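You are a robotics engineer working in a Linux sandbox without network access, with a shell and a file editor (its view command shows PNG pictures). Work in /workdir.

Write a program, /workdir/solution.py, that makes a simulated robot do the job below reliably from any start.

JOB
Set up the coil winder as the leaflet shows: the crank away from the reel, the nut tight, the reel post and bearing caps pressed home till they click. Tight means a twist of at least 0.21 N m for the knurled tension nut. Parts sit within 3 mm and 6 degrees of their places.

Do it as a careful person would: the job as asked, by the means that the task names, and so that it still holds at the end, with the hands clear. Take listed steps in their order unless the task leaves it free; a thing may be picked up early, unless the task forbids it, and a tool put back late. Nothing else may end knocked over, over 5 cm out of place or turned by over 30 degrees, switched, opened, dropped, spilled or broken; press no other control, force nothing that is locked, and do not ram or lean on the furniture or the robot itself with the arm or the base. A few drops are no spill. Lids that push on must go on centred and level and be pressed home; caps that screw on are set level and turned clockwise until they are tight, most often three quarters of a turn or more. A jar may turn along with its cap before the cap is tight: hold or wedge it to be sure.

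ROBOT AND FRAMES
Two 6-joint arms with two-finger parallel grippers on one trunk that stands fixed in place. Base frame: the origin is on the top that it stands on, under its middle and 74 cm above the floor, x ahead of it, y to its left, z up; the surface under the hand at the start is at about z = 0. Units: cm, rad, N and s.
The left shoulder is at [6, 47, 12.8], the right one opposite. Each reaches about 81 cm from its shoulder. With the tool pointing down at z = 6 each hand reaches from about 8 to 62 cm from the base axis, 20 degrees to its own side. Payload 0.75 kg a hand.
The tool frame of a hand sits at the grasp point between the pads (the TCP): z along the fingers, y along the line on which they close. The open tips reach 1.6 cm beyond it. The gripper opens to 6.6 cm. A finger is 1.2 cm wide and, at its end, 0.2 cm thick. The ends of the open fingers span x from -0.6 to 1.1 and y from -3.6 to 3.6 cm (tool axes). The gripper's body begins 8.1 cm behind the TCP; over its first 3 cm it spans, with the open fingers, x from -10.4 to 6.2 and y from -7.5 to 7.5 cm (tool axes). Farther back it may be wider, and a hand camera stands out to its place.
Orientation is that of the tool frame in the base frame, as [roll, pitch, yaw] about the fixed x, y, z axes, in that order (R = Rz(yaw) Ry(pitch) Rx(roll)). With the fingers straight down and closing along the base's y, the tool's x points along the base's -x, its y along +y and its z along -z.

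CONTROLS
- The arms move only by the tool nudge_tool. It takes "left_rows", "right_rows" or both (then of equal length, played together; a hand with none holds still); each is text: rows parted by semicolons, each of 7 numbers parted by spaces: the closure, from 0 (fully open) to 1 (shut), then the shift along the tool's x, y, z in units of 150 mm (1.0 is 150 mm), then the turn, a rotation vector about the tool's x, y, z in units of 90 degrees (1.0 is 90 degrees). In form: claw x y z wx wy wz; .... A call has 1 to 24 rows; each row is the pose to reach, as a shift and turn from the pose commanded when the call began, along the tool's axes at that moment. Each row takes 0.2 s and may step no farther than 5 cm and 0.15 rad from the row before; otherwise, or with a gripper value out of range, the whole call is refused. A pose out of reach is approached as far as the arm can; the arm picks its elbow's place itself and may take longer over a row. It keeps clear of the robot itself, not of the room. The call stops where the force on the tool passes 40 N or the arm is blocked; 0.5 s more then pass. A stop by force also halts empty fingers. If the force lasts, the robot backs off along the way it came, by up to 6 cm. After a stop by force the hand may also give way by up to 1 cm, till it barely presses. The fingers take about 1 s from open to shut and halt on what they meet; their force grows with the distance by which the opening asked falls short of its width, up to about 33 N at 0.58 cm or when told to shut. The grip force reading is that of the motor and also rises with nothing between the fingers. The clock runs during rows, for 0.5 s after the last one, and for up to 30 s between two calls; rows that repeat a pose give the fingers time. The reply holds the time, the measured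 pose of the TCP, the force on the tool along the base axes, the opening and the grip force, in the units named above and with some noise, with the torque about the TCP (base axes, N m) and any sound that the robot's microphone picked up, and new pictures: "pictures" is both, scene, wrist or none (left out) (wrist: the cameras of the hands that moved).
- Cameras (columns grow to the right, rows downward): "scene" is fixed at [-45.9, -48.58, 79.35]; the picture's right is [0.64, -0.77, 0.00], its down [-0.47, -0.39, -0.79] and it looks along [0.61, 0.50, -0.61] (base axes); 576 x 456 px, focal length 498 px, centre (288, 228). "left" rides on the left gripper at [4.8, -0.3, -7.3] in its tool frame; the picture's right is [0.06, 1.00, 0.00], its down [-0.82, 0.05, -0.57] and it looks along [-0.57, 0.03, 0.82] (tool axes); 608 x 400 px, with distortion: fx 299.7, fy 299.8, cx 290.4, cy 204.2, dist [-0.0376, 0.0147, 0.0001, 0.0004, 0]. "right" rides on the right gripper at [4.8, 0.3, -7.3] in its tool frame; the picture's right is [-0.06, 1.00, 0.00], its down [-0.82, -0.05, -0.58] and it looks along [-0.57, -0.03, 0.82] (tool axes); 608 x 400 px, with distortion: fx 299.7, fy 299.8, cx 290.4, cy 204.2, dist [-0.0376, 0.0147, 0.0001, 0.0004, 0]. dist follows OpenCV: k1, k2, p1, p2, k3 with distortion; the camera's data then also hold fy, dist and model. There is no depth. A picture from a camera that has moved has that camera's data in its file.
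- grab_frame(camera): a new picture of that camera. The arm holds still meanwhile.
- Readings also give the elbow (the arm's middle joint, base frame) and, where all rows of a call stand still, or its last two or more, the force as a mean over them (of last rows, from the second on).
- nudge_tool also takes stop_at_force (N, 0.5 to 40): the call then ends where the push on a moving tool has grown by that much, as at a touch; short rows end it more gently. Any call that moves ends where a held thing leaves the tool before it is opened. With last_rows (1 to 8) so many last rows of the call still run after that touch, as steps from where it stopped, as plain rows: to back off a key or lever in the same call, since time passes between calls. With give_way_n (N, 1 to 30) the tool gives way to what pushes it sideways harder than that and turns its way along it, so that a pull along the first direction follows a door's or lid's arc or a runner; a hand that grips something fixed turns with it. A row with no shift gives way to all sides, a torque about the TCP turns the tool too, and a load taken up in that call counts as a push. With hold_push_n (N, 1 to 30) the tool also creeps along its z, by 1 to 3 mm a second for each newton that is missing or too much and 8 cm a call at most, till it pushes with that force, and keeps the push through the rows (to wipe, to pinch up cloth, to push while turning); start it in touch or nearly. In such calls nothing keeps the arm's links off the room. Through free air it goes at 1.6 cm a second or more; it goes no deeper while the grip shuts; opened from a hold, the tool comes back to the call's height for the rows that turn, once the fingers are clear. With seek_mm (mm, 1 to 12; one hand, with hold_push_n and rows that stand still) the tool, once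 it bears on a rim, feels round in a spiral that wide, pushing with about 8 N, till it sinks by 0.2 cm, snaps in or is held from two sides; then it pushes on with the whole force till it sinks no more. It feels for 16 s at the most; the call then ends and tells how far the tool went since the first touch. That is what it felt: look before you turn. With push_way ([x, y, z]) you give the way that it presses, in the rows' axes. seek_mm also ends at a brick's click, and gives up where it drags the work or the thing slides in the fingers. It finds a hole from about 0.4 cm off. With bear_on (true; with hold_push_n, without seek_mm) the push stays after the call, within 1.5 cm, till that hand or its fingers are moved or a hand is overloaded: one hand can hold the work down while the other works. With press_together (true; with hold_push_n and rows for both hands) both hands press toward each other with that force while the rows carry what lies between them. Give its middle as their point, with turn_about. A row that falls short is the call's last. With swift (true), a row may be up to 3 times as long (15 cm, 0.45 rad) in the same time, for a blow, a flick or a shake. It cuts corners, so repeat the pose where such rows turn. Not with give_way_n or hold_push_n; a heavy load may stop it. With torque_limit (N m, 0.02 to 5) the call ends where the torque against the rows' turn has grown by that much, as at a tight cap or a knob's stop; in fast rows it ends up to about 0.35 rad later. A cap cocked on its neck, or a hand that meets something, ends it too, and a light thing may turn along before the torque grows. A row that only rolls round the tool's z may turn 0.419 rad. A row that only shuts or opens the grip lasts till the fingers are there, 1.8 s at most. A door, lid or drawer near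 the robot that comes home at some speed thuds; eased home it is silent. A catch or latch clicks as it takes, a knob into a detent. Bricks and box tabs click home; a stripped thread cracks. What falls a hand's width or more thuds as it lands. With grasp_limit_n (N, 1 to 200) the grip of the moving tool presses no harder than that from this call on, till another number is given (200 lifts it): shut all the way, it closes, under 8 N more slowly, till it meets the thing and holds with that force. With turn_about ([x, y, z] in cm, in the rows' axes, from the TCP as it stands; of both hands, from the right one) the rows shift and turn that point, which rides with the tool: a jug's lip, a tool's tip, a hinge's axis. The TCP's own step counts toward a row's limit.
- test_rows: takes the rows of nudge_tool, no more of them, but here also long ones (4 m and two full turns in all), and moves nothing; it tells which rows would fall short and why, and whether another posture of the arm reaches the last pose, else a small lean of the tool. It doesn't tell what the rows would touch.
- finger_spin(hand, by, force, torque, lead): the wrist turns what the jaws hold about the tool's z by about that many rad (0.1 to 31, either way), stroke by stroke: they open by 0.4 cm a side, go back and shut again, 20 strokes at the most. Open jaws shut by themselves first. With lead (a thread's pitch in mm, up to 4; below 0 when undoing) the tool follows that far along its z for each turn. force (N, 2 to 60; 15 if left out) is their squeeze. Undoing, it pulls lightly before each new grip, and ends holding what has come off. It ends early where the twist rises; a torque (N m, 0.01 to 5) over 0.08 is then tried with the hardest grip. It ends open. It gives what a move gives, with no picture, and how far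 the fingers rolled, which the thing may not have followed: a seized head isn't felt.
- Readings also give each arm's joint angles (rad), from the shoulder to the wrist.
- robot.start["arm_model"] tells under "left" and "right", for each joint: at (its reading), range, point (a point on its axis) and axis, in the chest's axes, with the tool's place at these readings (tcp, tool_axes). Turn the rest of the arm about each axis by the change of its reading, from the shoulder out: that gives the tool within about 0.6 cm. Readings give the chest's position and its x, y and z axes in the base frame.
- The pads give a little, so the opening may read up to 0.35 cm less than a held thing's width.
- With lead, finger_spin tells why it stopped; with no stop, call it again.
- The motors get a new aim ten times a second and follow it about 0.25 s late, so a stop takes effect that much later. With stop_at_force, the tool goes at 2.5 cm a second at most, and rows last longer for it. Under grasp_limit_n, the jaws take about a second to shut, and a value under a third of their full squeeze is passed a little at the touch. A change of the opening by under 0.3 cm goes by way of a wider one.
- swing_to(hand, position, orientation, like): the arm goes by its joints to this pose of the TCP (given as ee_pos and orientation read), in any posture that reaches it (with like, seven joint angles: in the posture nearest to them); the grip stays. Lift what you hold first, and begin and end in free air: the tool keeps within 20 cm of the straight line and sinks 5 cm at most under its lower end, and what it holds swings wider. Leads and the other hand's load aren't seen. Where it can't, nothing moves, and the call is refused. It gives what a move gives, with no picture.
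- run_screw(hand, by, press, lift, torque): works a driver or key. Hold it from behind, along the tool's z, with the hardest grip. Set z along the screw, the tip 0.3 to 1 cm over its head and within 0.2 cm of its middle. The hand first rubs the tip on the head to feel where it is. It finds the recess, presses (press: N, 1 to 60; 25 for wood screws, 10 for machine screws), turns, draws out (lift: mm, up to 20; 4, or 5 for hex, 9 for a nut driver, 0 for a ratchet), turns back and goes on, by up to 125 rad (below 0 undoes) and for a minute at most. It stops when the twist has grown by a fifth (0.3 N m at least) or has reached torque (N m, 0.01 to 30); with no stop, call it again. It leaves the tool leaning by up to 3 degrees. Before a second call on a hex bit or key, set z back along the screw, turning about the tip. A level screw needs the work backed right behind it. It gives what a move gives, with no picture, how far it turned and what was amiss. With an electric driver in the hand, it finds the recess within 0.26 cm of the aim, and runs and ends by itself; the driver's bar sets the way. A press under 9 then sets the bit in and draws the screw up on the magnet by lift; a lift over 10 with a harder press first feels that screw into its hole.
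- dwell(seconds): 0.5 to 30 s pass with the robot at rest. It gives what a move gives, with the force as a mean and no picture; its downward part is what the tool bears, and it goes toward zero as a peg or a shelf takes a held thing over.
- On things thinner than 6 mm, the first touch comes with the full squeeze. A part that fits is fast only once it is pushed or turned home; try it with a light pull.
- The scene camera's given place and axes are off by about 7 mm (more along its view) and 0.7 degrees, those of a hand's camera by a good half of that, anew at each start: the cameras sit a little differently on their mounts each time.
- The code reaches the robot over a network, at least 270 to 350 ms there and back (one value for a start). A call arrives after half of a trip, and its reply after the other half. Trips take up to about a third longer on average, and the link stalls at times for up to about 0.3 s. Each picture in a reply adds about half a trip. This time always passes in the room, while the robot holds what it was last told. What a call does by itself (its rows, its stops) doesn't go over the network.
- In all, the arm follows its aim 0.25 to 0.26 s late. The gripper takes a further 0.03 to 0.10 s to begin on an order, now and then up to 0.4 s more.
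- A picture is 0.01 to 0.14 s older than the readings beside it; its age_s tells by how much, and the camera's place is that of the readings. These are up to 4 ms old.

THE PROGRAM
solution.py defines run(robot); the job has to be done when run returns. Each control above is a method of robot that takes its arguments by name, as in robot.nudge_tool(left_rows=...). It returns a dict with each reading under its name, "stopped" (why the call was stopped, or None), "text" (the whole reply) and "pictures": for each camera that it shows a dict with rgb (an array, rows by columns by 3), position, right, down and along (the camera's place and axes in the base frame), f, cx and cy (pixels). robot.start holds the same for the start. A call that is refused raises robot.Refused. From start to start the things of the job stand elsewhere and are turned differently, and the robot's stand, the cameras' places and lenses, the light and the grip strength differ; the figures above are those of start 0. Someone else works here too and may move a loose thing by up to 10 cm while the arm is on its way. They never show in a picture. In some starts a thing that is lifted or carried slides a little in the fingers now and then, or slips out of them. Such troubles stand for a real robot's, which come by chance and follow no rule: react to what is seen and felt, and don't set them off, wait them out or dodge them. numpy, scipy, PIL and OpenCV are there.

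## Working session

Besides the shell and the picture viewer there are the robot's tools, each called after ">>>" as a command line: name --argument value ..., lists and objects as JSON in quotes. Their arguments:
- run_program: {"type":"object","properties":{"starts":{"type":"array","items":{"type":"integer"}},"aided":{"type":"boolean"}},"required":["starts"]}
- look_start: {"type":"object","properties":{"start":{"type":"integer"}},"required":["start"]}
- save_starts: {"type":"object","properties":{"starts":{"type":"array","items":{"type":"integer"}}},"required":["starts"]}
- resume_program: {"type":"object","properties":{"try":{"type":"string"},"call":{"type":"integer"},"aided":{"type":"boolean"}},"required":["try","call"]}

Start 0 reads:
t: 0.0
left_ee_pos: [42.12, 39.18, 23.72]
left_orientation: [3.136, -0.012, 3.14]
left_force: [-0.7, 0.1, -0.4]
left_moment: [0.0, 0.02, -0.01]
left_width: 6.61
left_grasp_force: 0.0
left_joint angles: [0.215, 0.044, 0.0, 1.489, -0.002, 1.623, 0.213]
left_elbow: [13.02, 45.51, 42.44]
right_ee_pos: [35.01, -4.6, 21.44]
right_orientation: [-3.126, -0.01, -3.138]
right_force: [-1.9, -2.2, -1.2]
right_moment: [0.06, -0.01, 0.02]
right_width: 6.62
right_grasp_force: 0.0
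right_joint angles: [0.97, 0.651, 0.0, 0.637, 0.0, 1.871, 0.967]
right_elbow: [18.85, -28.13, 33.03]
chest position: [0.02, -0.01, 12.81]
chest axes: [[1.0, 0.0, 0.0], [0.0, 1.0, 0.0], [0.0, 0.0, 1.0]]
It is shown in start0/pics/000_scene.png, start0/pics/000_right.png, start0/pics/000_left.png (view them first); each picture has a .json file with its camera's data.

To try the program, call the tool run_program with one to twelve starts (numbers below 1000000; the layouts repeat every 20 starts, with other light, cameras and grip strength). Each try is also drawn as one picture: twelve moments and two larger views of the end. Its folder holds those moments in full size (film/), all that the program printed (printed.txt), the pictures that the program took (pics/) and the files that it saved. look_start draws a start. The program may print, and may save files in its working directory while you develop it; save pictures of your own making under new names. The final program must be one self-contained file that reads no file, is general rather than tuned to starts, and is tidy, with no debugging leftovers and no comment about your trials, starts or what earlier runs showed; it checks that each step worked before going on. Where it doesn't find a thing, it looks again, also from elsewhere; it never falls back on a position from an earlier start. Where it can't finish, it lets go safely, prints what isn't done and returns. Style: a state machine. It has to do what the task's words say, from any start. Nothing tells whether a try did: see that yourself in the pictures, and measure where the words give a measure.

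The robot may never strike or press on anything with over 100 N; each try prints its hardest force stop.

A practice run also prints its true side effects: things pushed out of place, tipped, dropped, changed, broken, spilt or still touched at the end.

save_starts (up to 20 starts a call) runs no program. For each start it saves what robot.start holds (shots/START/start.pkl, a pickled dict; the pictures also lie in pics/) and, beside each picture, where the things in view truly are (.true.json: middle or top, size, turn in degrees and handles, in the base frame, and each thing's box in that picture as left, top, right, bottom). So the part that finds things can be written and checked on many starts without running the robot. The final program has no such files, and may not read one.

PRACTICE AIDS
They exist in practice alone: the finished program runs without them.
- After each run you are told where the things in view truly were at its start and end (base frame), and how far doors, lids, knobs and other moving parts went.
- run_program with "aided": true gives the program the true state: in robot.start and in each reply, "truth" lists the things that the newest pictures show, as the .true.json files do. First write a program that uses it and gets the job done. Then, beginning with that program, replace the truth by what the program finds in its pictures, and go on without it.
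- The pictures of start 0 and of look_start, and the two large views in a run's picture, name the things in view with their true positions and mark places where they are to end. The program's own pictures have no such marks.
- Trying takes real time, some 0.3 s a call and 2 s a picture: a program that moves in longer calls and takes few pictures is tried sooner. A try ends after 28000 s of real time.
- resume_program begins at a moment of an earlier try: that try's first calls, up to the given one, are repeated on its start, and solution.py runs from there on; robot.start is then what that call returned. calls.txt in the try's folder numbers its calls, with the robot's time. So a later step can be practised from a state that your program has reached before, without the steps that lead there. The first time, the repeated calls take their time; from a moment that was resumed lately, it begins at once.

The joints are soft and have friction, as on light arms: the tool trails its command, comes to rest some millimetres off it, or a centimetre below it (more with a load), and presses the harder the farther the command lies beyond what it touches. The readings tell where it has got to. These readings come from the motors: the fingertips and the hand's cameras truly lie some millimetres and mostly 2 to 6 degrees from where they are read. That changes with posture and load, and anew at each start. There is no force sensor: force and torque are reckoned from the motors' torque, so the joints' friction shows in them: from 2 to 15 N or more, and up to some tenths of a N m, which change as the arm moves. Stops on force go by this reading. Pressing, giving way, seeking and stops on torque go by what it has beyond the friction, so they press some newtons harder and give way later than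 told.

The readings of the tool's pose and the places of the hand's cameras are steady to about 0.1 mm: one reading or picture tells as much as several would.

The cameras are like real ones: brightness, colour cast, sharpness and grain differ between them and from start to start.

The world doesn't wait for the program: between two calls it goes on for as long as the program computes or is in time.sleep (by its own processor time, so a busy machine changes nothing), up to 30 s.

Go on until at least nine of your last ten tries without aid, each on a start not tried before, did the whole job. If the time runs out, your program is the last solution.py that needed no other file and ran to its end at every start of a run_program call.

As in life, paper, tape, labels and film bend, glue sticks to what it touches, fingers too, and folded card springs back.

```bash
cd /workdir; ls -laR . | head -50; cat start0/pics/*.json; nproc; free -g; python3 -c "import cv2, scipy, numpy; print(cv2.__version__, scipy.__version__, numpy.__version__)"
```

```text
.:
total 16
drwxr-xr-x  4 agent agent 4096 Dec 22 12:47 .
drwxr-xr-x 22 root  root  4096 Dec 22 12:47 ..
drwxr-xr-x  2 agent agent 4096 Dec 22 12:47 pics
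drwxr-xr-x  3 agent agent 4096 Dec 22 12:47 start0

./pics:
total 8
drwxr-xr-x 2 agent agent 4096 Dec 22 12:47 .
drwxr-xr-x 4 agent agent 4096 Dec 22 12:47 ..

./start0:
total 12
drwxr-xr-x 3 agent agent 4096 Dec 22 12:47 .
drwxr-xr-x 4 agent agent 4096 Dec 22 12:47 ..
drwxr-xr-x 2 agent agent 4096 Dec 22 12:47 pics

./start0/pics:
total 964
drwxr-xr-x 2 agent agent   4096 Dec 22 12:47 .
drwxr-xr-x 3 agent agent   4096 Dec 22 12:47 ..
-rw-r--r-- 1 agent agent    272 Jan  1  1970 000_left.json
-rw-r--r-- 1 agent agent 273519 Jan  1  1970 000_left.png
-rw-r--r-- 1 agent agent    272 Jan  1  1970 000_right.json
-rw-r--r-- 1 agent agent 292541 Jan  1  1970 000_right.png
-rw-r--r-- 1 agent agent    195 Jan  1  1970 000_scene.json
-rw-r--r-- 1 agent agent 395029 Jan  1  1970 000_scene.png
{"position": [37.36, 38.94, 31.07], "right": [-0.0591, 0.9983, 0.0044], "down": [0.8231, 0.0463, 0.5659], "along": [0.5647, 0.037, -0.8244], "f": 299.7, "cx": 290.4, "cy": 204.2, "fy": 299.8, "dist": [-0.0376, 0.0147, 0.0001, 0.0004, 0], "model": "radial", "age_s": 0.071}{"position": [30.03, -4.28, 28.58], "right": [0.0565, 0.9983, -0.0162], "down": [0.8217, -0.0373, 0.5686], "along": [0.567, -0.0455, -0.8224], "f": 299.7, "cx": 290.4, "cy": 204.2, "fy": 299.8, "dist": [-0.0376, 0.0147, 0.0001, 0.0004, 0], "model": "radial", "age_s": 0.1}{"position": [-45.9, -48.58, 79.35], "right": [0.6363, -0.7714, 0.0], "down": [-0.4735, -0.3906, -0.7895], "along": [0.609, 0.5024, -0.6138], "f": 497.7, "cx": 288.0, "cy": 228.0, "age_s": 0.079}2
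               total        used        free      shared  buff/cache   available
Mem:               3           0           3           0           0           3
Swap:              0           0           0
4.12.0 1.16.1 2.3.5
```

View /workdir/start0/pics/000_scene.png

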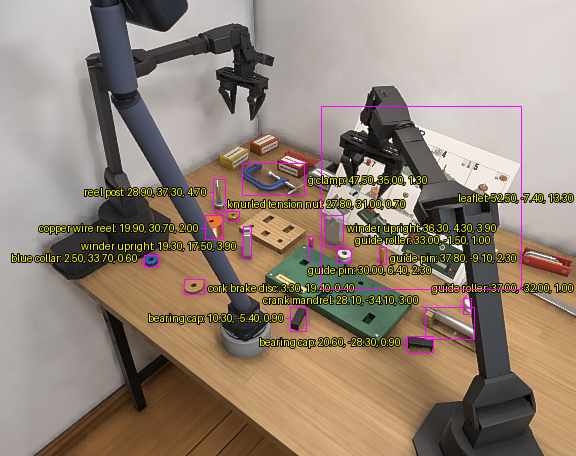

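View /workdir/start0/pics/000_right.png

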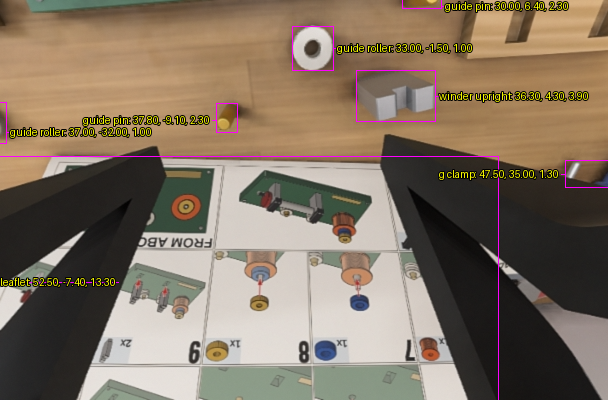

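View /workdir/start0/pics/000_left.png

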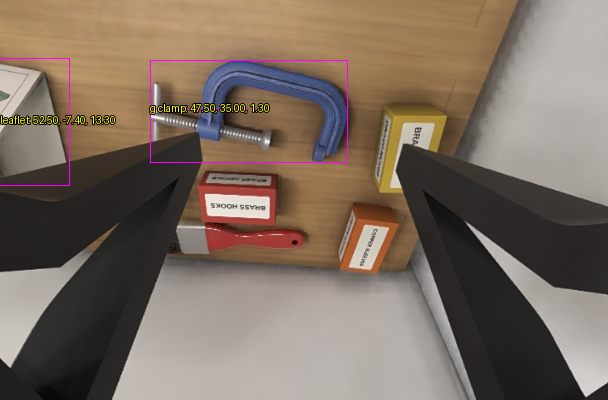

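>>> save_starts --starts '[0,1,2,3,4,5,6,7,8,9,10,11,12,13,14,15,16,17,18,19]'

```text
shots/0: start.pkl, pics/000_scene.true.json, pics/000_right.true.json, pics/000_left.true.json
shots/1: start.pkl, pics/000_scene.true.json, pics/000_right.true.json, pics/000_left.true.json
shots/2: start.pkl, pics/000_scene.true.json, pics/000_right.true.json, pics/000_left.true.json
shots/3: start.pkl, pics/000_scene.true.json, pics/000_right.true.json, pics/000_left.true.json
shots/4: start.pkl, pics/000_scene.true.json, pics/000_right.true.json, pics/000_left.true.json
shots/5: start.pkl, pics/000_scene.true.json, pics/000_right.true.json, pics/000_left.true.json
shots/6: start.pkl, pics/000_scene.true.json, pics/000_right.true.json, pics/000_left.true.json
shots/7: start.pkl, pics/000_scene.true.json, pics/000_right.true.json, pics/000_left.true.json
shots/8: start.pkl, pics/000_scene.true.json, pics/000_right.true.json, pics/000_left.true.json
shots/9: start.pkl, pics/000_scene.true.json, pics/000_right.true.json, pics/000_left.true.json
shots/10: start.pkl, pics/000_scene.true.json, pics/000_right.true.json, pics/000_left.true.json
shots/11: start.pkl, pics/000_scene.true.json, pics/000_right.true.json, pics/000_left.true.json
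shots/12: start.pkl, pics/000_scene.true.json, pics/000_right.true.json, pics/000_left.true.json
shots/13: start.pkl, pics/000_scene.true.json, pics/000_right.true.json, pics/000_left.true.json
shots/14: start.pkl, pics/000_scene.true.json, pics/000_right.true.json, pics/000_left.true.json
shots/15: start.pkl, pics/000_scene.true.json, pics/000_right.true.json, pics/000_left.true.json
shots/16: start.pkl, pics/000_scene.true.json, pics/000_right.true.json, pics/000_left.true.json
shots/17: start.pkl, pics/000_scene.true.json, pics/000_right.true.json, pics/000_left.true.json
shots/18: start.pkl, pics/000_scene.true.json, pics/000_right.true.json, pics/000_left.true.json
shots/19: start.pkl, pics/000_scene.true.json, pics/000_right.true.json, pics/000_left.true.json
```

>>> look_start --start 1

```text
t: 0.0
left_ee_pos: [27.96, 21.74, 29.57]
left_orientation: [3.129, -0.008, 3.14]
left_force: [0.9, 0.3, -1.1]
left_moment: [0.04, 0.0, 0.0]
left_width: 6.6
left_grasp_force: 0.1
left_joint angles: [0.855, -0.049, 0.0, 1.401, 0.0, 1.805, 0.852]
left_elbow: [9.16, 43.69, 43.12]
right_ee_pos: [35.12, -3.76, 21.44]
right_orientation: [-3.128, -0.009, -3.14]
right_force: [1.6, 1.6, 1.5]
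right_moment: [-0.06, 0.03, 0.03]
right_width: 6.61
right_grasp_force: 0.0
right_joint angles: [0.977, 0.71, 0.0, 0.531, 0.0, 1.918, 0.976]
right_elbow: [19.11, -27.14, 31.9]
chest position: [0.0, -0.0, 12.81]
chest axes: [[1.0, 0.0004, 0.0], [-0.0004, 1.0, 0.0], [0.0, 0.0, 1.0]]
pictures: runs/002_start1/pics/000_scene.png, runs/002_start1/pics/000_right.png, runs/002_start1/pics/000_left.png
```

```bash
cd /workdir; ls -R shots/0 runs; python3 -m json.tool shots/0/pics/000_scene.true.json | tr -d ' \n' | sed 's/},{/},\n{/g'; python3 -c "
import pickle
s=pickle.load(open('shots/0/start.pkl','rb'))
for k,v in s.items():
    if k=='pictures':
        for c,p in v.items(): print(c,{a:(b if a!='rgb' else b.shape) for a,b in p.items()})
    else: print(k,repr(v))
"
```

```text
runs:
002_start1

runs/002_start1:
pics

runs/002_start1/pics:
000_left.json
000_left.png
000_right.json
000_right.png
000_scene.json
000_scene.png

shots/0:
pics
start.pkl

shots/0/pics:
000_left.json
000_left.png
000_left.true.json
000_right.json
000_right.png
000_right.true.json
000_scene.json
000_scene.png
000_scene.true.json
{"time_s":0.0,"things":[{"name":"winderupright","centre":[19.3,17.5,3.9],"size":[1.6,4.0,7.8],"yaw":133.0,"tilt":0,"foot_top_z":[0.0,7.8],"box":[243,226,251,259]},
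{"name":"winderupright","centre":[36.3,4.3,3.9],"size":[1.6,4.0,7.8],"yaw":-170.0,"tilt":0,"foot_top_z":[0.0,7.8],"box":[324,215,343,246]},
{"name":"crankmandrel","centre":[28.1,-34.1,3.0],"size":[17.4,4.6,4.6],"yaw":-90.0,"tilt":8,"foot_top_z":[0.4,5.6],"box":[425,307,474,339]},
{"name":"corkbrakedisc","centre":[3.3,19.4,0.4],"size":[4.4,4.2,0.8],"yaw":97.0,"tilt":0,"foot_top_z":[0.0,0.8],"box":[184,279,204,294]},
{"name":"copperwirereel","centre":[19.9,30.7,2.0],"size":[5.6,5.6,4.0],"yaw":-72.0,"tilt":0,"foot_top_z":[0.0,4.0],"box":[205,215,223,239]},
{"name":"bluecollar","centre":[2.5,33.7,0.6],"size":[3.2,3.0,1.2],"yaw":-6.0,"tilt":0,"foot_top_z":[0.0,1.2],"box":[144,255,158,267]},
{"name":"guidepin","centre":[30.0,6.4,2.3],"size":[1.2,1.2,4.6],"yaw":25.0,"tilt":0,"foot_top_z":[0.0,4.6],"box":[308,236,313,248]},
{"name":"guideroller","centre":[33.0,-1.5,1.0],"size":[3.2,3.0,2.0],"yaw":31.0,"tilt":0,"foot_top_z":[0.0,2.0],"box":[337,249,351,263]},
{"name":"guidepin","centre":[37.8,-9.1,2.3],"size":[1.2,1.2,4.6],"yaw":30.0,"tilt":0,"foot_top_z":[0.0,4.6],"box":[379,247,386,264]},
{"name":"guideroller","centre":[37.0,-32.0,1.0],"size":[3.2,3.0,2.0],"yaw":-85.0,"tilt":0,"foot_top_z":[0.0,2.0],"box":[463,298,471,314]},
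{"name":"bearingcap","centre":[20.6,-28.3,0.9],"size":[1.8,4.8,1.8],"yaw":30.0,"tilt":0,"foot_top_z":[0.0,1.8],"box":[407,336,433,352]},
{"name":"bearingcap","centre":[10.3,-5.4,0.9],"size":[1.8,4.8,1.8],"yaw":-73.0,"tilt":0,"foot_top_z":[0.0,1.8],"box":[290,307,306,331]},
{"name":"reelpost","centre":[28.9,37.3,4.7],"size":[3.2,3.2,9.4],"yaw":7.0,"tilt":0,"foot_top_z":[0.0,9.5],"box":[213,179,225,210]},
{"name":"knurledtensionnut","centre":[27.8,31.0,0.7],"size":[3.0,2.9,1.4],"yaw":154.0,"tilt":0,"foot_top_z":[0.0,1.4],"box":[227,211,239,221]},
{"name":"leaflet","centre":[52.5,-7.4,13.3],"size":[42.0,19.3,26.5],"yaw":-96.0,"tilt":0,"foot_top_z":[0.0,26.5],"box":[321,106,521,289]},
{"name":"gclamp","centre":[47.5,35.0,1.3],"size":[19.4,9.9,2.7],"yaw":82.0,"tilt":0,"foot_top_z":[0.0,2.7],"handles":[[44.0,38.0,1.0]],"box":[242,163,304,195]}]}stopped None
text 't: 0.0\nleft_ee_pos: [42.12, 39.18, 23.72]\nleft_orientation: [3.136, -0.012, 3.14]\nleft_force: [-0.7, 0.1, -0.4]\nleft_moment: [0.0, 0.02, -0.01]\nleft_width: 6.61\nleft_grasp_force: 0.0\nleft_joint angles: [0.215, 0.044, 0.0, 1.489, -0.002, 1.623, 0.213]\nleft_elbow: [13.02, 45.51, 42.44]\nright_ee_pos: [35.01, -4.6, 21.44]\nright_orientation: [-3.126, -0.01, -3.138]\nright_force: [-1.9, -2.2, -1.2]\nright_moment: [0.06, -0.01, 0.02]\nright_width: 6.62\nright_grasp_force: 0.0\nright_joint angles: [0.97, 0.651, 0.0, 0.637, 0.0, 1.871, 0.967]\nright_elbow: [18.85, -28.13, 33.03]\nchest position: [0.02, -0.01, 12.81]\nchest axes: [[1.0, 0.0, 0.0], [0.0, 1.0, 0.0], [0.0, 0.0, 1.0]]'
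t 0.0
left_ee_pos [42.12, 39.18, 23.72]
left_orientation [3.136, -0.012, 3.14]
left_force [-0.7, 0.1, -0.4]
left_moment [0.0, 0.02, -0.01]
left_width 6.61
left_grasp_force 0.0
left_joint angles [0.215, 0.044, 0.0, 1.489, -0.002, 1.623, 0.213]
left_elbow [13.02, 45.51, 42.44]
right_ee_pos [35.01, -4.6, 21.44]
right_orientation [-3.126, -0.01, -3.138]
right_force [-1.9, -2.2, -1.2]
right_moment [0.06, -0.01, 0.02]
right_width 6.62
right_grasp_force 0.0
right_joint angles [0.97, 0.651, 0.0, 0.637, 0.0, 1.871, 0.967]
right_elbow [18.85, -28.13, 33.03]
chest position [0.02, -0.01, 12.81]
chest axes [[1.0, 0.0, 0.0], [0.0, 1.0, 0.0], [0.0, 0.0, 1.0]]
scene {'position': array([-45.9 , -48.58,  79.35]), 'right': array([ 0.6363, -0.7714,  0.    ]), 'down': array([-0.4735, -0.3906, -0.7895]), 'along': array([ 0.609 ,  0.5024, -0.6138]), 'f': 497.7, 'cx': 288.0, 'cy': 228.0, 'age_s': 0.079, 'rgb': (456, 576, 3)}
right {'position': array([30.03, -4.28, 28.58]), 'right': array([ 0.0565,  0.9983, -0.0162]), 'down': array([ 0.8217, -0.0373,  0.5686]), 'along': array([ 0.567 , -0.0455, -0.8224]), 'f': 299.7, 'cx': 290.4, 'cy': 204.2, 'fy': 299.8, 'dist': array([-0.0376,  0.0147,  0.0001,  0.0004,  0.    ]), 'model': 'radial', 'age_s': 0.1, 'rgb': (400, 608, 3)}
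left {'position': array([37.36, 38.94, 31.07]), 'right': array([-0.0591,  0.9983,  0.0044]), 'down': array([0.8231, 0.0463, 0.5659]), 'along': array([ 0.5647,  0.037 , -0.8244]), 'f': 299.7, 'cx': 290.4, 'cy': 204.2, 'fy': 299.8, 'dist': array([-0.0376,  0.0147,  0.0001,  0.0004,  0.    ]), 'model': 'radial', 'age_s': 0.071, 'rgb': (400, 608, 3)}
arm_model {'left': {'at': [0.2138, 0.04328, 0.0, 1.48842, -0.00175, 1.62385, 0.21206], 'range': [[-3.05433, 3.05433], [-1.81514, 1.22173], [0.0, 0.0], [0.03491, 3.10669], [-3.05433, 3.05433], [-1.8326, 2.19911], [-3.05433, 3.05433]], 'point': [[6.0, 47.0, -4.8], [6.0, 47.0, 0.0], [6.0, 47.0, 0.0], [13.08, 45.46, 29.72], [32.61, 41.22, 30.5], [42.38, 39.1, 30.89], [42.24, 39.15, 20.42]], 'axis': [[0.0, 0.0, -1.0], [0.2123, 0.9772, 0.0], [0.0, 0.0, 0.0], [0.2123, 0.9772, 0.0], [-0.9765, 0.2121, -0.0391], [0.2122, 0.9772, 0.0018], [0.0132, -0.0047, 0.9999]], 'slides': [False, False, False, False, False, False, False], 'tcp': [42.12, 39.19, 10.92], 'tool_axes': [[-0.9999, 0.0009, 0.0124], [0.001, 1.0, 0.0046], [-0.0124, 0.0047, -0.9999]]}, 'right': {'at': [0.97093, 0.65136, 0.0, 0.63722, 0.00035, 1.87134, 0.96744], 'range': [[-3.05433, 3.05433], [-1.81514, 1.22173], [0.0, 0.0], [0.03491, 3.10669], [-3.05433, 3.05433], [-1.8326, 2.19911], [-3.05433, 3.05433]], 'point': [[6.0, -47.0, -4.8], [6.0, -47.0, 0.0], [6.0, -47.0, 0.0], [18.94, -28.08, 20.25], [29.78, -12.22, 25.82], [35.2, -4.29, 28.61], [35.09, -4.45, 18.13]], 'axis': [[0.0, 0.0, 1.0], [-0.8255, 0.5645, 0.0], [0.0, 0.0, 0.0], [-0.8255, 0.5645, 0.0], [0.5421, 0.7928, 0.2785], [-0.8255, 0.5644, 0.0003], [-0.0106, -0.015, -0.9998]], 'slides': [False, False, False, False, False, False, False], 'tcp': [35.0, -4.59, 8.63], 'tool_axes': [[-0.9999, -0.0028, 0.0098], [-0.003, 0.9999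, -0.0149], [-0.0098, -0.015, -0.9998]]}}
```

View /workdir/runs/002_start1/pics/000_scene.png

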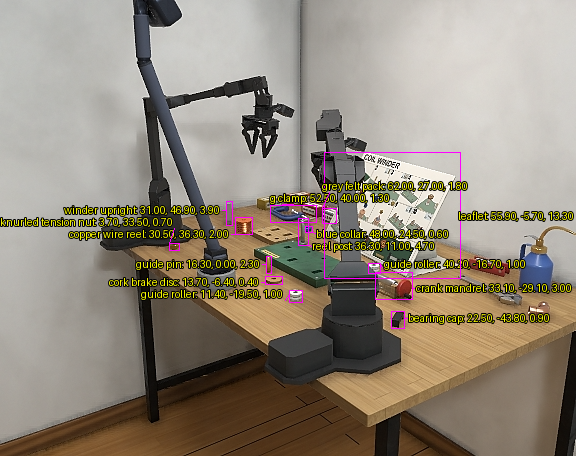

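View /workdir/runs/002_start1/pics/000_left.png

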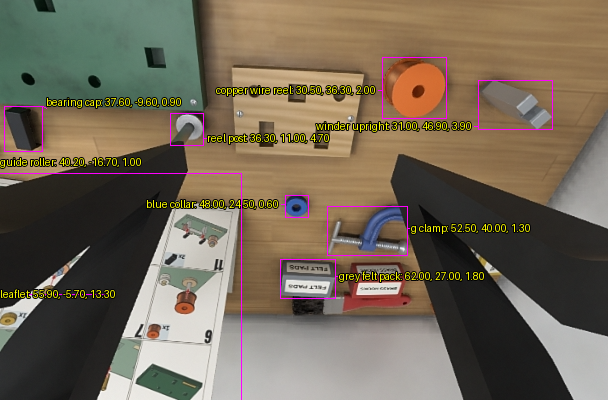

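```bash
cd /workdir; mkdir -p v; python3 -c "
import pickle, numpy as np, cv2
for g in range(4):
    ims=[]
    for i in range(6*g,min(20,6*g+6)):
        s=pickle.load(open(f'shots/{i}/start.pkl','rb'))
        im=s['pictures']['scene']['rgb'][:,:,::-1].copy()
        print(i,im.shape,s['pictures']['scene']['position'],s['pictures']['scene']['f'], s['left_ee_pos'],s['right_ee_pos'],s['pictures']['left']['f'],s['pictures']['left']['cx'],s['pictures']['left']['cy'],s['pictures']['left']['rgb'].shape)
        cv2.putText(im,str(i),(10,30),0,1,(0,0,255),2)
        ims.append(im)
    while len(ims)<6: ims.append(ims[0]*0)
    cv2.imwrite(f'v/scenes{g}.png',np.vstack([np.hstack(ims[:3]),np.hstack(ims[3:])]))
"
python3 -c "
import json
for i in range(20):
    seen={}
    for c in ['scene','left','right']:
        for t in json.load(open(f'shots/{i}/pics/000_{c}.true.json'))['things']:
            seen[(t['name'],tuple(t['centre']))]=t
    print(i,'; '.join(f\"{k[0].split()[-1]} {k[1][0]:.0f},{k[1][1]:.0f}\"+(f\" y{t['yaw']:.0f}\" if k[0] in('crank mandrel','leaflet') else '')+(f\" T{t['tilt']}\" if t['tilt'] else '') for k,t in sorted(seen.items())))
"
```

```text
0 (456, 576, 3) [-45.9  -48.58  79.35] 497.7 [42.12, 39.18, 23.72] [35.01, -4.6, 21.44] 299.7 290.4 204.2 (400, 608, 3)
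1 (456, 576, 3) [ -72.09 -135.18   63.14] 626.4 [27.96, 21.74, 29.57] [35.12, -3.76, 21.44] 299.7 290.4 204.2 (400, 608, 3)
2 (456, 576, 3) [-27.58 -51.82  85.65] 554.1 [36.51, 45.3, 24.31] [39.55, -47.07, 20.3] 299.7 290.4 204.2 (400, 608, 3)
3 (456, 576, 3) [-12.22   0.28 139.19] 626.4 [27.77, 21.92, 29.39] [34.96, -5.06, 21.43] 299.7 290.4 204.2 (400, 608, 3)
4 (456, 576, 3) [  2.8  -62.44  94.44] 473.8 [29.94, 18.82, 26.47] [39.62, -47.09, 26.1] 299.7 290.4 204.2 (400, 608, 3)
5 (456, 576, 3) [-43.8   36.49  75.07] 496.9 [33.4, 39.42, 24.24] [39.56, -47.08, 20.34] 299.7 290.4 204.2 (400, 608, 3)
6 (456, 576, 3) [-19.   -49.24  94.75] 576.8 [26.05, 32.79, 34.37] [39.57, -47.03, 20.34] 299.7 290.4 204.2 (400, 608, 3)
7 (456, 576, 3) [ -58.7  -100.29  120.24] 626.4 [32.81, 35.68, 27.48] [35.24, -2.79, 21.43] 299.7 290.4 204.2 (400, 608, 3)
8 (456, 576, 3) [-32.14 -72.89 115.29] 626.4 [35.36, 30.43, 29.21] [39.58, -47.02, 20.37] 299.7 290.4 204.2 (400, 608, 3)
9 (456, 576, 3) [-33.77 -50.09  90.15] 562.7 [27.36, 35.51, 31.78] [39.47, -46.99, 20.32] 299.7 290.4 204.2 (400, 608, 3)
10 (456, 576, 3) [-33.58 -74.69 127.75] 617.8 [30.81, 45.81, 31.58] [39.52, -47.01, 20.31] 299.7 290.4 204.2 (400, 608, 3)
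11 (456, 576, 3) [ -1.99 -92.95  33.37] 626.4 [34.07, 24.16, 23.94] [34.18, -8.78, 21.47] 299.7 290.4 204.2 (400, 608, 3)
12 (456, 576, 3) [-22.96 -61.21  83.16] 438.1 [33.55, 47.89, 28.83] [39.56, -47.01, 20.34] 299.7 290.4 204.2 (400, 608, 3)
13 (456, 576, 3) [-33.99 -65.51  65.67] 459.3 [39.24, 45.33, 26.3] [39.58, -46.94, 20.36] 299.7 290.4 204.2 (400, 608, 3)
14 (456, 576, 3) [ -7.81  12.92 114.54] 518.8 [36.13, 26.28, 21.66] [34.56, -6.78, 21.46] 299.7 290.4 204.2 (400, 608, 3)
15 (456, 576, 3) [ -60.66 -107.99  115.32] 626.4 [32.08, 14.63, 21.57] [33.48, -11.17, 25.27] 299.7 290.4 204.2 (400, 608, 3)
16 (456, 576, 3) [ -48.95 -103.9   136.01] 626.4 [32.25, 41.94, 34.02] [39.55, -47.02, 20.34] 299.7 290.4 204.2 (400, 608, 3)
17 (456, 576, 3) [-22.55 -68.91 125.01] 626.4 [33.19, 11.79, 21.56] [37.52, -18.09, 21.63] 299.7 290.4 204.2 (400, 608, 3)
18 (456, 576, 3) [  2.48 -73.62  88.19] 465.2 [27.32, 22.56, 32.21] [39.58, -46.96, 20.35] 299.7 290.4 204.2 (400, 608, 3)
19 (456, 576, 3) [-27.76  48.56  84.56] 539.8 [31.53, 16.01, 26.34] [34.14, -8.99, 21.5] 299.7 290.4 204.2 (400, 608, 3)
0 cap 10,-5; cap 21,-28; collar 2,34; reel 20,31; disc 3,19; mandrel 28,-34 y-90 T8; clamp 48,35; pin 30,6; pin 38,-9; roller 33,-2; roller 37,-32; nut 28,31; leaflet 52,-7 y-96; post 29,37; upright 19,18; upright 36,4
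1 cap 22,-44; cap 38,-10; collar 48,24; reel 30,36; disc 14,-6; mandrel 33,-29 y-90 T8; clamp 52,40; pack 62,27; pin 16,0; roller 11,-20; roller 40,-17; nut 4,34; leaflet 56,-6 y-97; post 36,11; upright 31,47
2 spanner 54,-34; cap 37,7; cap 40,-29; collar 27,46; elbow 52,-50; reel 7,8; disc 18,24; mandrel 33,-19 y-90 T8; pin 12,35 T90; pin 12,23; roller 12,-9; roller 22,-30; nut 36,24; post 25,36; upright 28,56; upright 44,38 T90
3 cap 10,-31; cap 38,-6; collar 7,30; reel 11,17; disc 30,42; mandrel 33,-29 y-90 T8; clamp 52,40; pin 25,16; pin 37,3; roller 11,-5; roller 23,-32; nut 50,25; leaflet 57,-6 y-93; post 18,19; upright 13,4; upright 40,8
4 spanner 54,-44; cap 26,-22; cap 40,3; collar 8,21; elbow 52,-60; reel 8,33; disc 19,23; mandrel 33,-29 y-90 T8; pin 16,5; pin 17,17; roller 12,-20; roller 36,-50; nut 18,30; post 42,38; upright 10,14; upright 27,14
5 spanner 54,-44; cap 17,-33; cap 27,-46; collar 7,24; elbow 52,-60; reel 40,34; disc 17,36; mandrel 33,-29 y-90 T8; clamp 52,40; pin 14,35; pin 33,39; roller 22,-24; nut 9,18; post 14,9; upright 36,10; upright 39,4
6 spanner 54,-44; cap 24,-29; cap 38,-11; collar 40,42; elbow 52,-60; reel 22,26; disc 26,45; mandrel 33,-29 y-90 T8; pin 28,37; pin 36,-18; roller 8,-5; roller 25,-24; nut 5,22; post 22,15; upright 11,14; upright 35,35
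7 cap 39,-12; cap 39,-1; collar 17,28; reel 37,45; disc 21,18; mandrel 33,-29 y-90 T8; clamp 52,40; pin 23,35; pin 35,39; roller 16,-31; roller 39,-20; nut 23,46; leaflet 54,-4 y-92; post 38,14; upright 24,24; upright 42,27
8 spanner 54,-44; cap 38,-7; cap 46,-30; collar 18,36; elbow 52,-60; reel 7,19; disc 42,28; mandrel 33,-29 y-90 T8; pin 14,15; pin 15,30; roller 9,-8; roller 34,-47; nut 24,35; post 37,36; upright 22,25; upright 48,23
9 spanner 54,-34; cap 13,-1; cap 42,-27; collar 20,40; elbow 52,-50; reel 8,21; disc 6,12; mandrel 33,-19 y-90 T8; pin 38,7; roller 13,-26; roller 26,-24; nut 40,18; can 66,-42; post 18,32; upright 19,52; upright 31,54
10 spanner 54,-44; cap 12,-13; cap 42,-36; collar 9,33; elbow 52,-60; reel 25,34; disc 13,-2; mandrel 33,-29 y-90 T8; pin 4,30; pin 7,-2; roller 24,-52; roller 37,-15; nut 38,45; post 22,44; upright 13,17; upright 22,21 T90
11 cap 23,-49; reel 38,13; disc 40,-1; mandrel 33,-29 y-90 T8; clamp 52,40; pack 62,27; pin 30,31; pin 36,46; roller 37,-10; roller 39,-17; nut 17,28; leaflet 56,-4 y-89; pack 62,39; post 38,38; upright 12,-11; upright 41,5
12 spanner 54,-34; cap 9,-17; cap 43,-20; collar 23,36; elbow 52,-50; reel 25,28; disc 40,19; mandrel 33,-19 y-90 T8; pin 7,13; pin 8,31; roller 7,-24; roller 14,-3; nut 50,36; post 42,49; upright 14,12; upright 21,42
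13 spanner 54,-39; cap 16,-29; cap 22,-18; collar 40,45; elbow 52,-55; reel 24,40; disc 18,30; mandrel 33,-24 y-90 T8; pin 22,19; pin 44,30 T90; roller 16,-13; roller 34,-39; nut 30,49; post 16,22; upright 40,9; upright 41,15 T90
14 cap 10,-10; collar 18,28; reel 39,39; disc 42,1; mandrel 33,-29 y-90 T8; clamp 52,40; pack 62,27; pin 8,9; pin 10,20; roller 15,-36; roller 24,-34; nut 19,46; leaflet 57,-5 y-90; post 23,28; upright 13,15; upright 17,22
15 cap 5,-22; cap 16,-4; reel 20,24; disc 29,36; mandrel 33,-29 y-90 T8; clamp 52,40; pack 62,27; pin 38,12; pin 38,37; roller 22,-22; roller 40,-16; nut 22,36; leaflet 55,-1 y-88; post 36,-10; upright 2,34; upright 11,3
16 spanner 54,-44; cap 7,-26; cap 39,-6; collar 28,43; elbow 52,-60; reel 18,30; disc 22,17; mandrel 33,-29 y-90 T8; pin 20,48; pin 37,-12; roller 22,-40; roller 44,-36; nut 38,-0; post 20,38; upright 13,20; upright 43,38
17 spanner 54,-44; cap 24,-36; cap 33,-46; collar 33,41; reel 24,31; disc 9,-3; mandrel 33,-29 y-90 T8; pack 62,27; pin 14,28; roller 11,-23; roller 36,-14; nut 40,10; leaflet 57,-5 y-84; post 42,-4 T99; upright 13,18; upright 38,-1
18 spanner 54,-44; cap 13,-10; cap 24,-44; collar 7,23; elbow 52,-60; reel 38,12; disc 4,15; mandrel 33,-29 y-90 T8; pin 29,35; pin 43,30; roller 26,-32; roller 42,-46; nut 44,23; post 40,40; upright 13,-1; upright 17,16
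19 cap 8,5; cap 33,-12; collar 14,35; reel 24,39; disc 8,-7; mandrel 28,-29 y-90 T8; pack 57,27; pin 11,17; pin 46,26; roller 2,-20; roller 10,-14; nut 2,26; leaflet 49,-0 y-89; post 34,9; upright 5,16; upright 34,-5
```

View /workdir/v/scenes0.png

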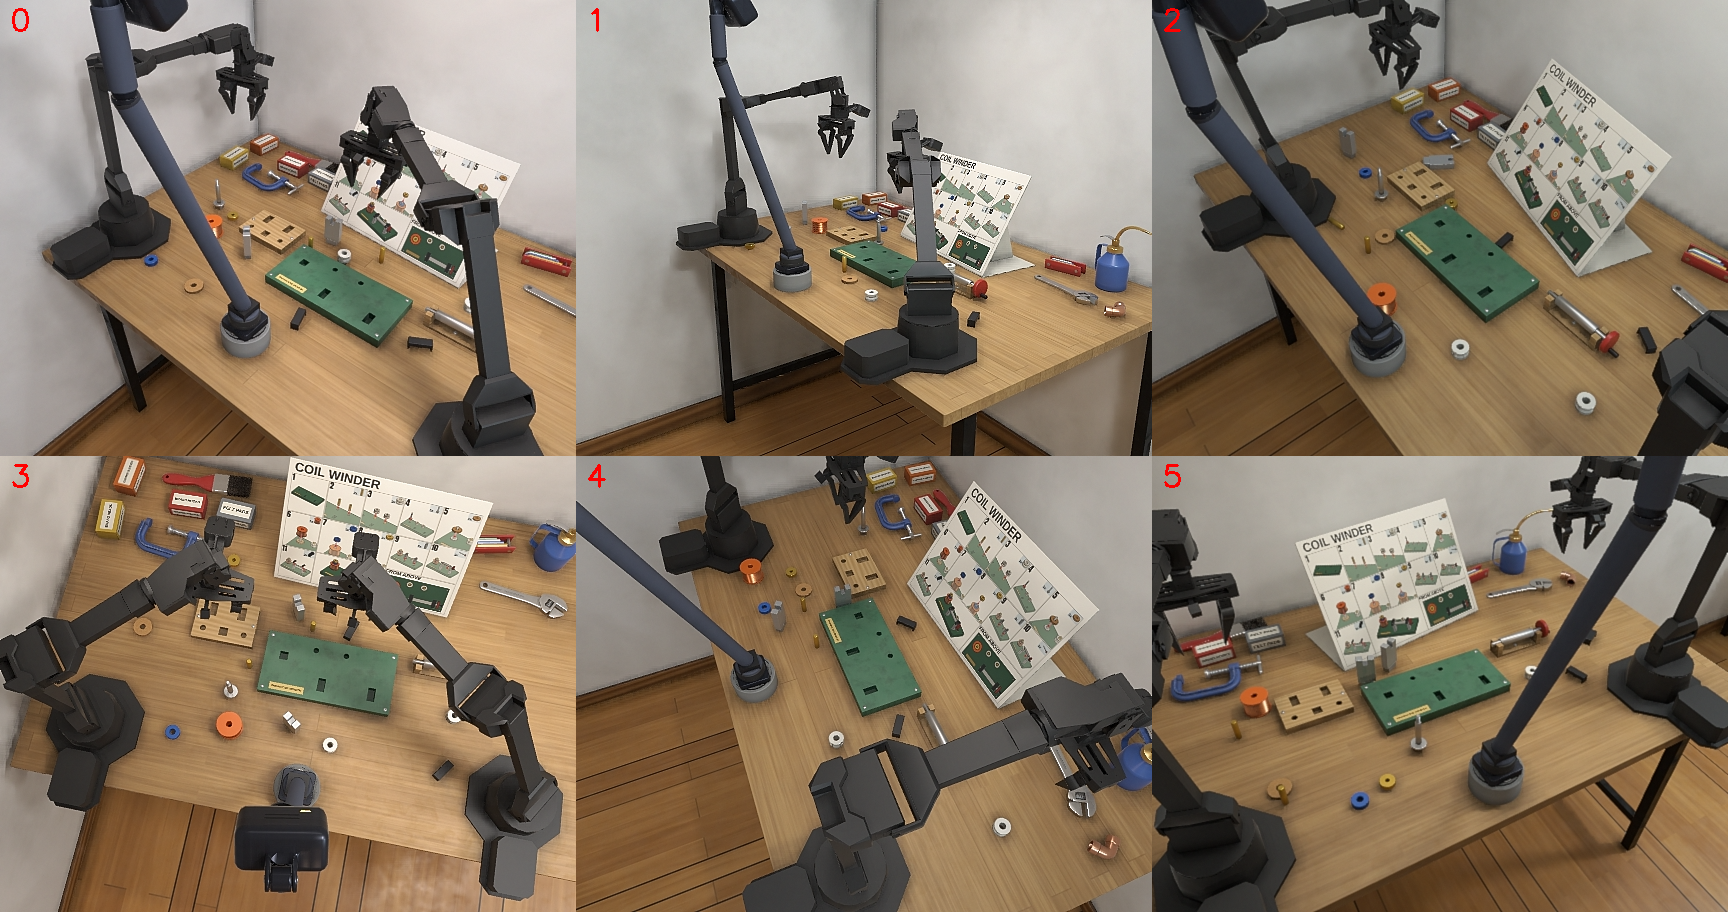

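View /workdir/v/scenes1.png

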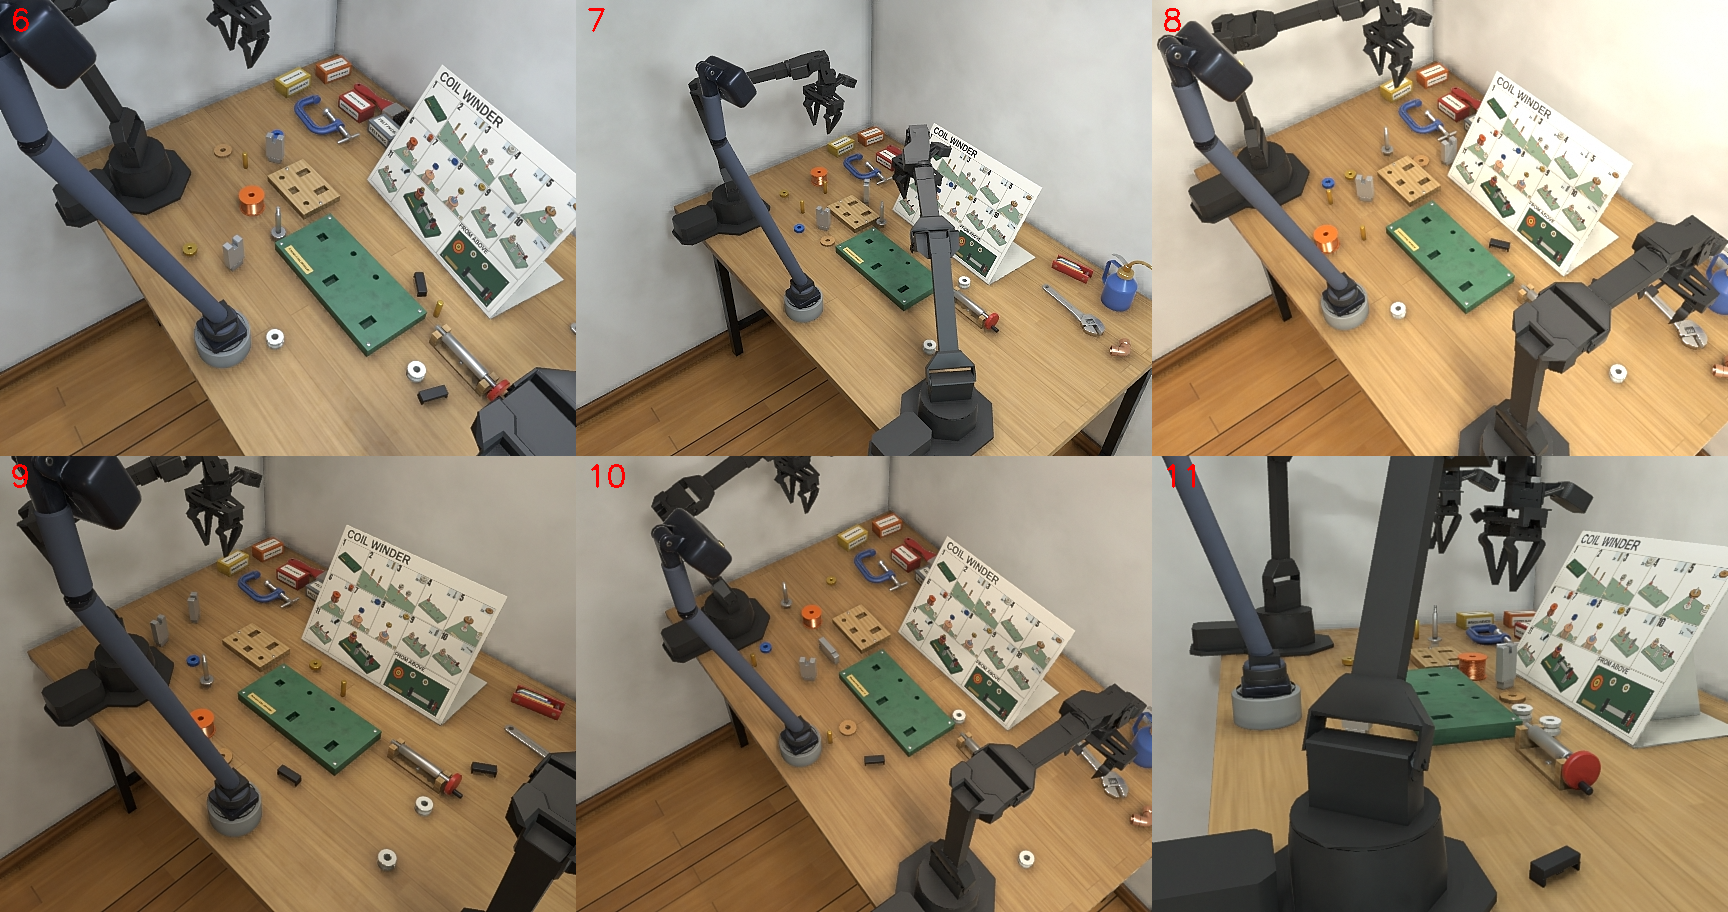

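View /workdir/v/scenes2.png

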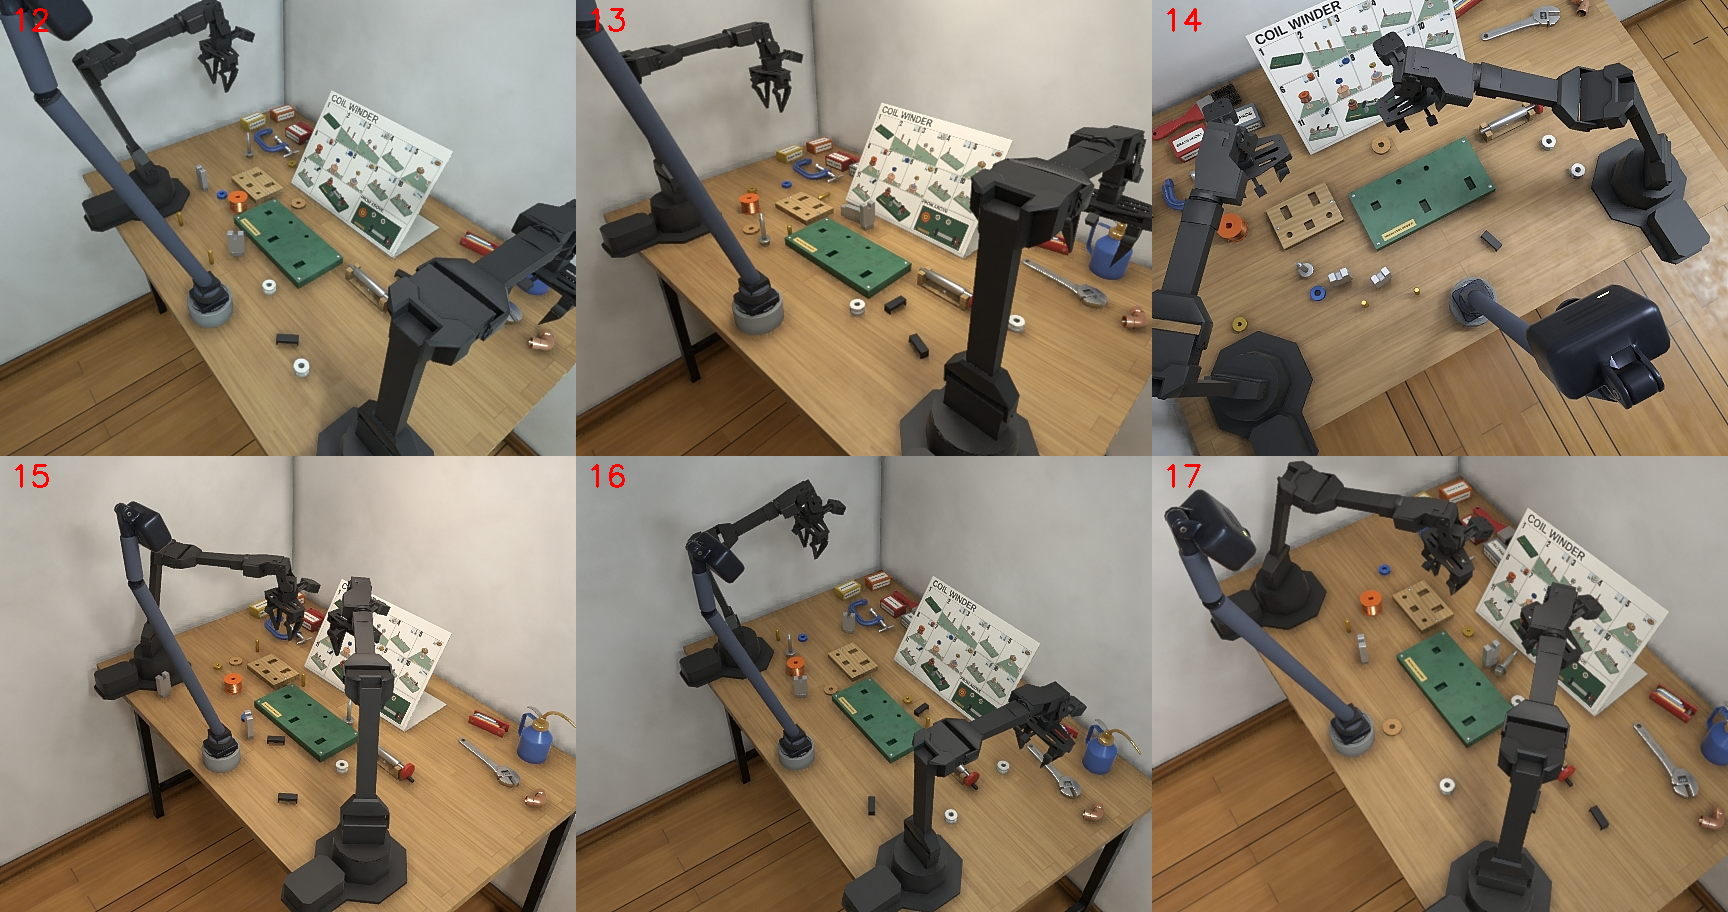

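```bash
cd /workdir; mkdir -p dev; cat > dev/lib0.py <<'EOF'
import numpy as np, pickle, math, time, os
from scipy.spatial.transform import Rotation as Rot
def rpy(o): return Rot.from_euler('xyz', o).as_matrix()
def rv(v): return Rot.from_rotvec(v).as_matrix()
def logr(R): return Rot.from_matrix(R).as_rotvec()
DOWN=np.diag([-1.,1,-1])
def down(yaw=0,pitch=0,roll=0):
    return rv([0,0,np.radians(yaw)])@rv([0,-np.radians(pitch),0])@rv([np.radians(roll),0,0])@DOWN
class X:
    def __init__(s,robot):
        s.r=robot; s.last=robot.start; s.log=[('start',{},robot.start)]
        s.p={h:np.array(robot.start[h+'_ee_pos']) for h in('left','right')}
        s.R={h:rpy(robot.start[h+'_orientation']) for h in('left','right')}
        s.c={'left':0,'right':0}
    def call(s,name,**k):
        r=getattr(s.r,name)(**k); s.last=r
        s.log.append((name,k,r,{h:(s.p[h].copy(),s.R[h].copy()) for h in s.p})); return r
    def go(s,h,p=None,R=None,c=None,step=3.0,hold=0,n=None,**k):
        p=s.p[h] if p is None else np.array(p,float); R=s.R[h] if R is None else R
        c=s.c[h] if c is None else c
        p0,R0=s.p[h].copy(),s.R[h].copy(); w=logr(R0.T@R)
        N=n or max(1,int(np.ceil(max(np.linalg.norm(p-p0)/step,np.linalg.norm(w)/0.14))))
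        poses=[(p0+(p-p0)*(i+1)/N,R0@rv(w*(i+1)/N)) for i in range(N)]+[(p,R)]*hold
        while poses:
            ch,poses=poses[:24],poses[24:]
            rows=';'.join(' '.join('%.5f'%v for v in [c,*(s.R[h].T@(a-s.p[h])/15),*(logr(s.R[h].T@b)/(np.pi/2))]) for a,b in ch)
            s.p[h],s.R[h],s.c[h]=ch[-1][0],ch[-1][1],c
            kk=dict(k)
            if poses: kk.pop('pictures',None)
            r=s.call('nudge_tool',**{h+'_rows':rows},**kk)
            if r['stopped']: print('STOP',r['stopped']); break
        s.show(h)
        return r
    def show(s,h):
        r=s.last
        print(len(s.log)-1,h,'t',r['t'],'cmd',s.p[h].round(2),'err',(np.array(r[h+'_ee_pos'])-s.p[h]).round(2),'rot',np.degrees(logr(rpy(r[h+'_orientation'])@s.R[h].T)).round(1),'F',r[h+'_force'],'w',r[h+'_width'],r[h+'_grasp_force'])
    def save(s):
        pickle.dump(s.log,open('log.pkl','wb'))
EOF
cat dev/lib0.py - > solution.py <<'EOF'
def run(robot):
    x=X(robot)
    print(os.getcwd(), [a for a in dir(robot) if not a.startswith('_')])
    print(robot.start.get('truth'))
    r=x.go('right',[28,-5,25],down(0,30),pictures='both')
    print(r['text']); print(r.keys())
    for y,z,xx in [(-8,24,44),(4,24,44),(16,24,44),(16,17,41),(4,17,41),(-8,17,41),(-8,10,38),(4,10,38),(16,10,38)]:
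        r=x.go('right',[xx,y,z],down(0,30),pictures='wrist')
    x.go('right',[25,0,22],down(0,0),pictures='wrist')
    x.go('right',[22,5,18],down(0,-25),pictures='both')
    x.save()
EOF
```

```text
(no output)
```

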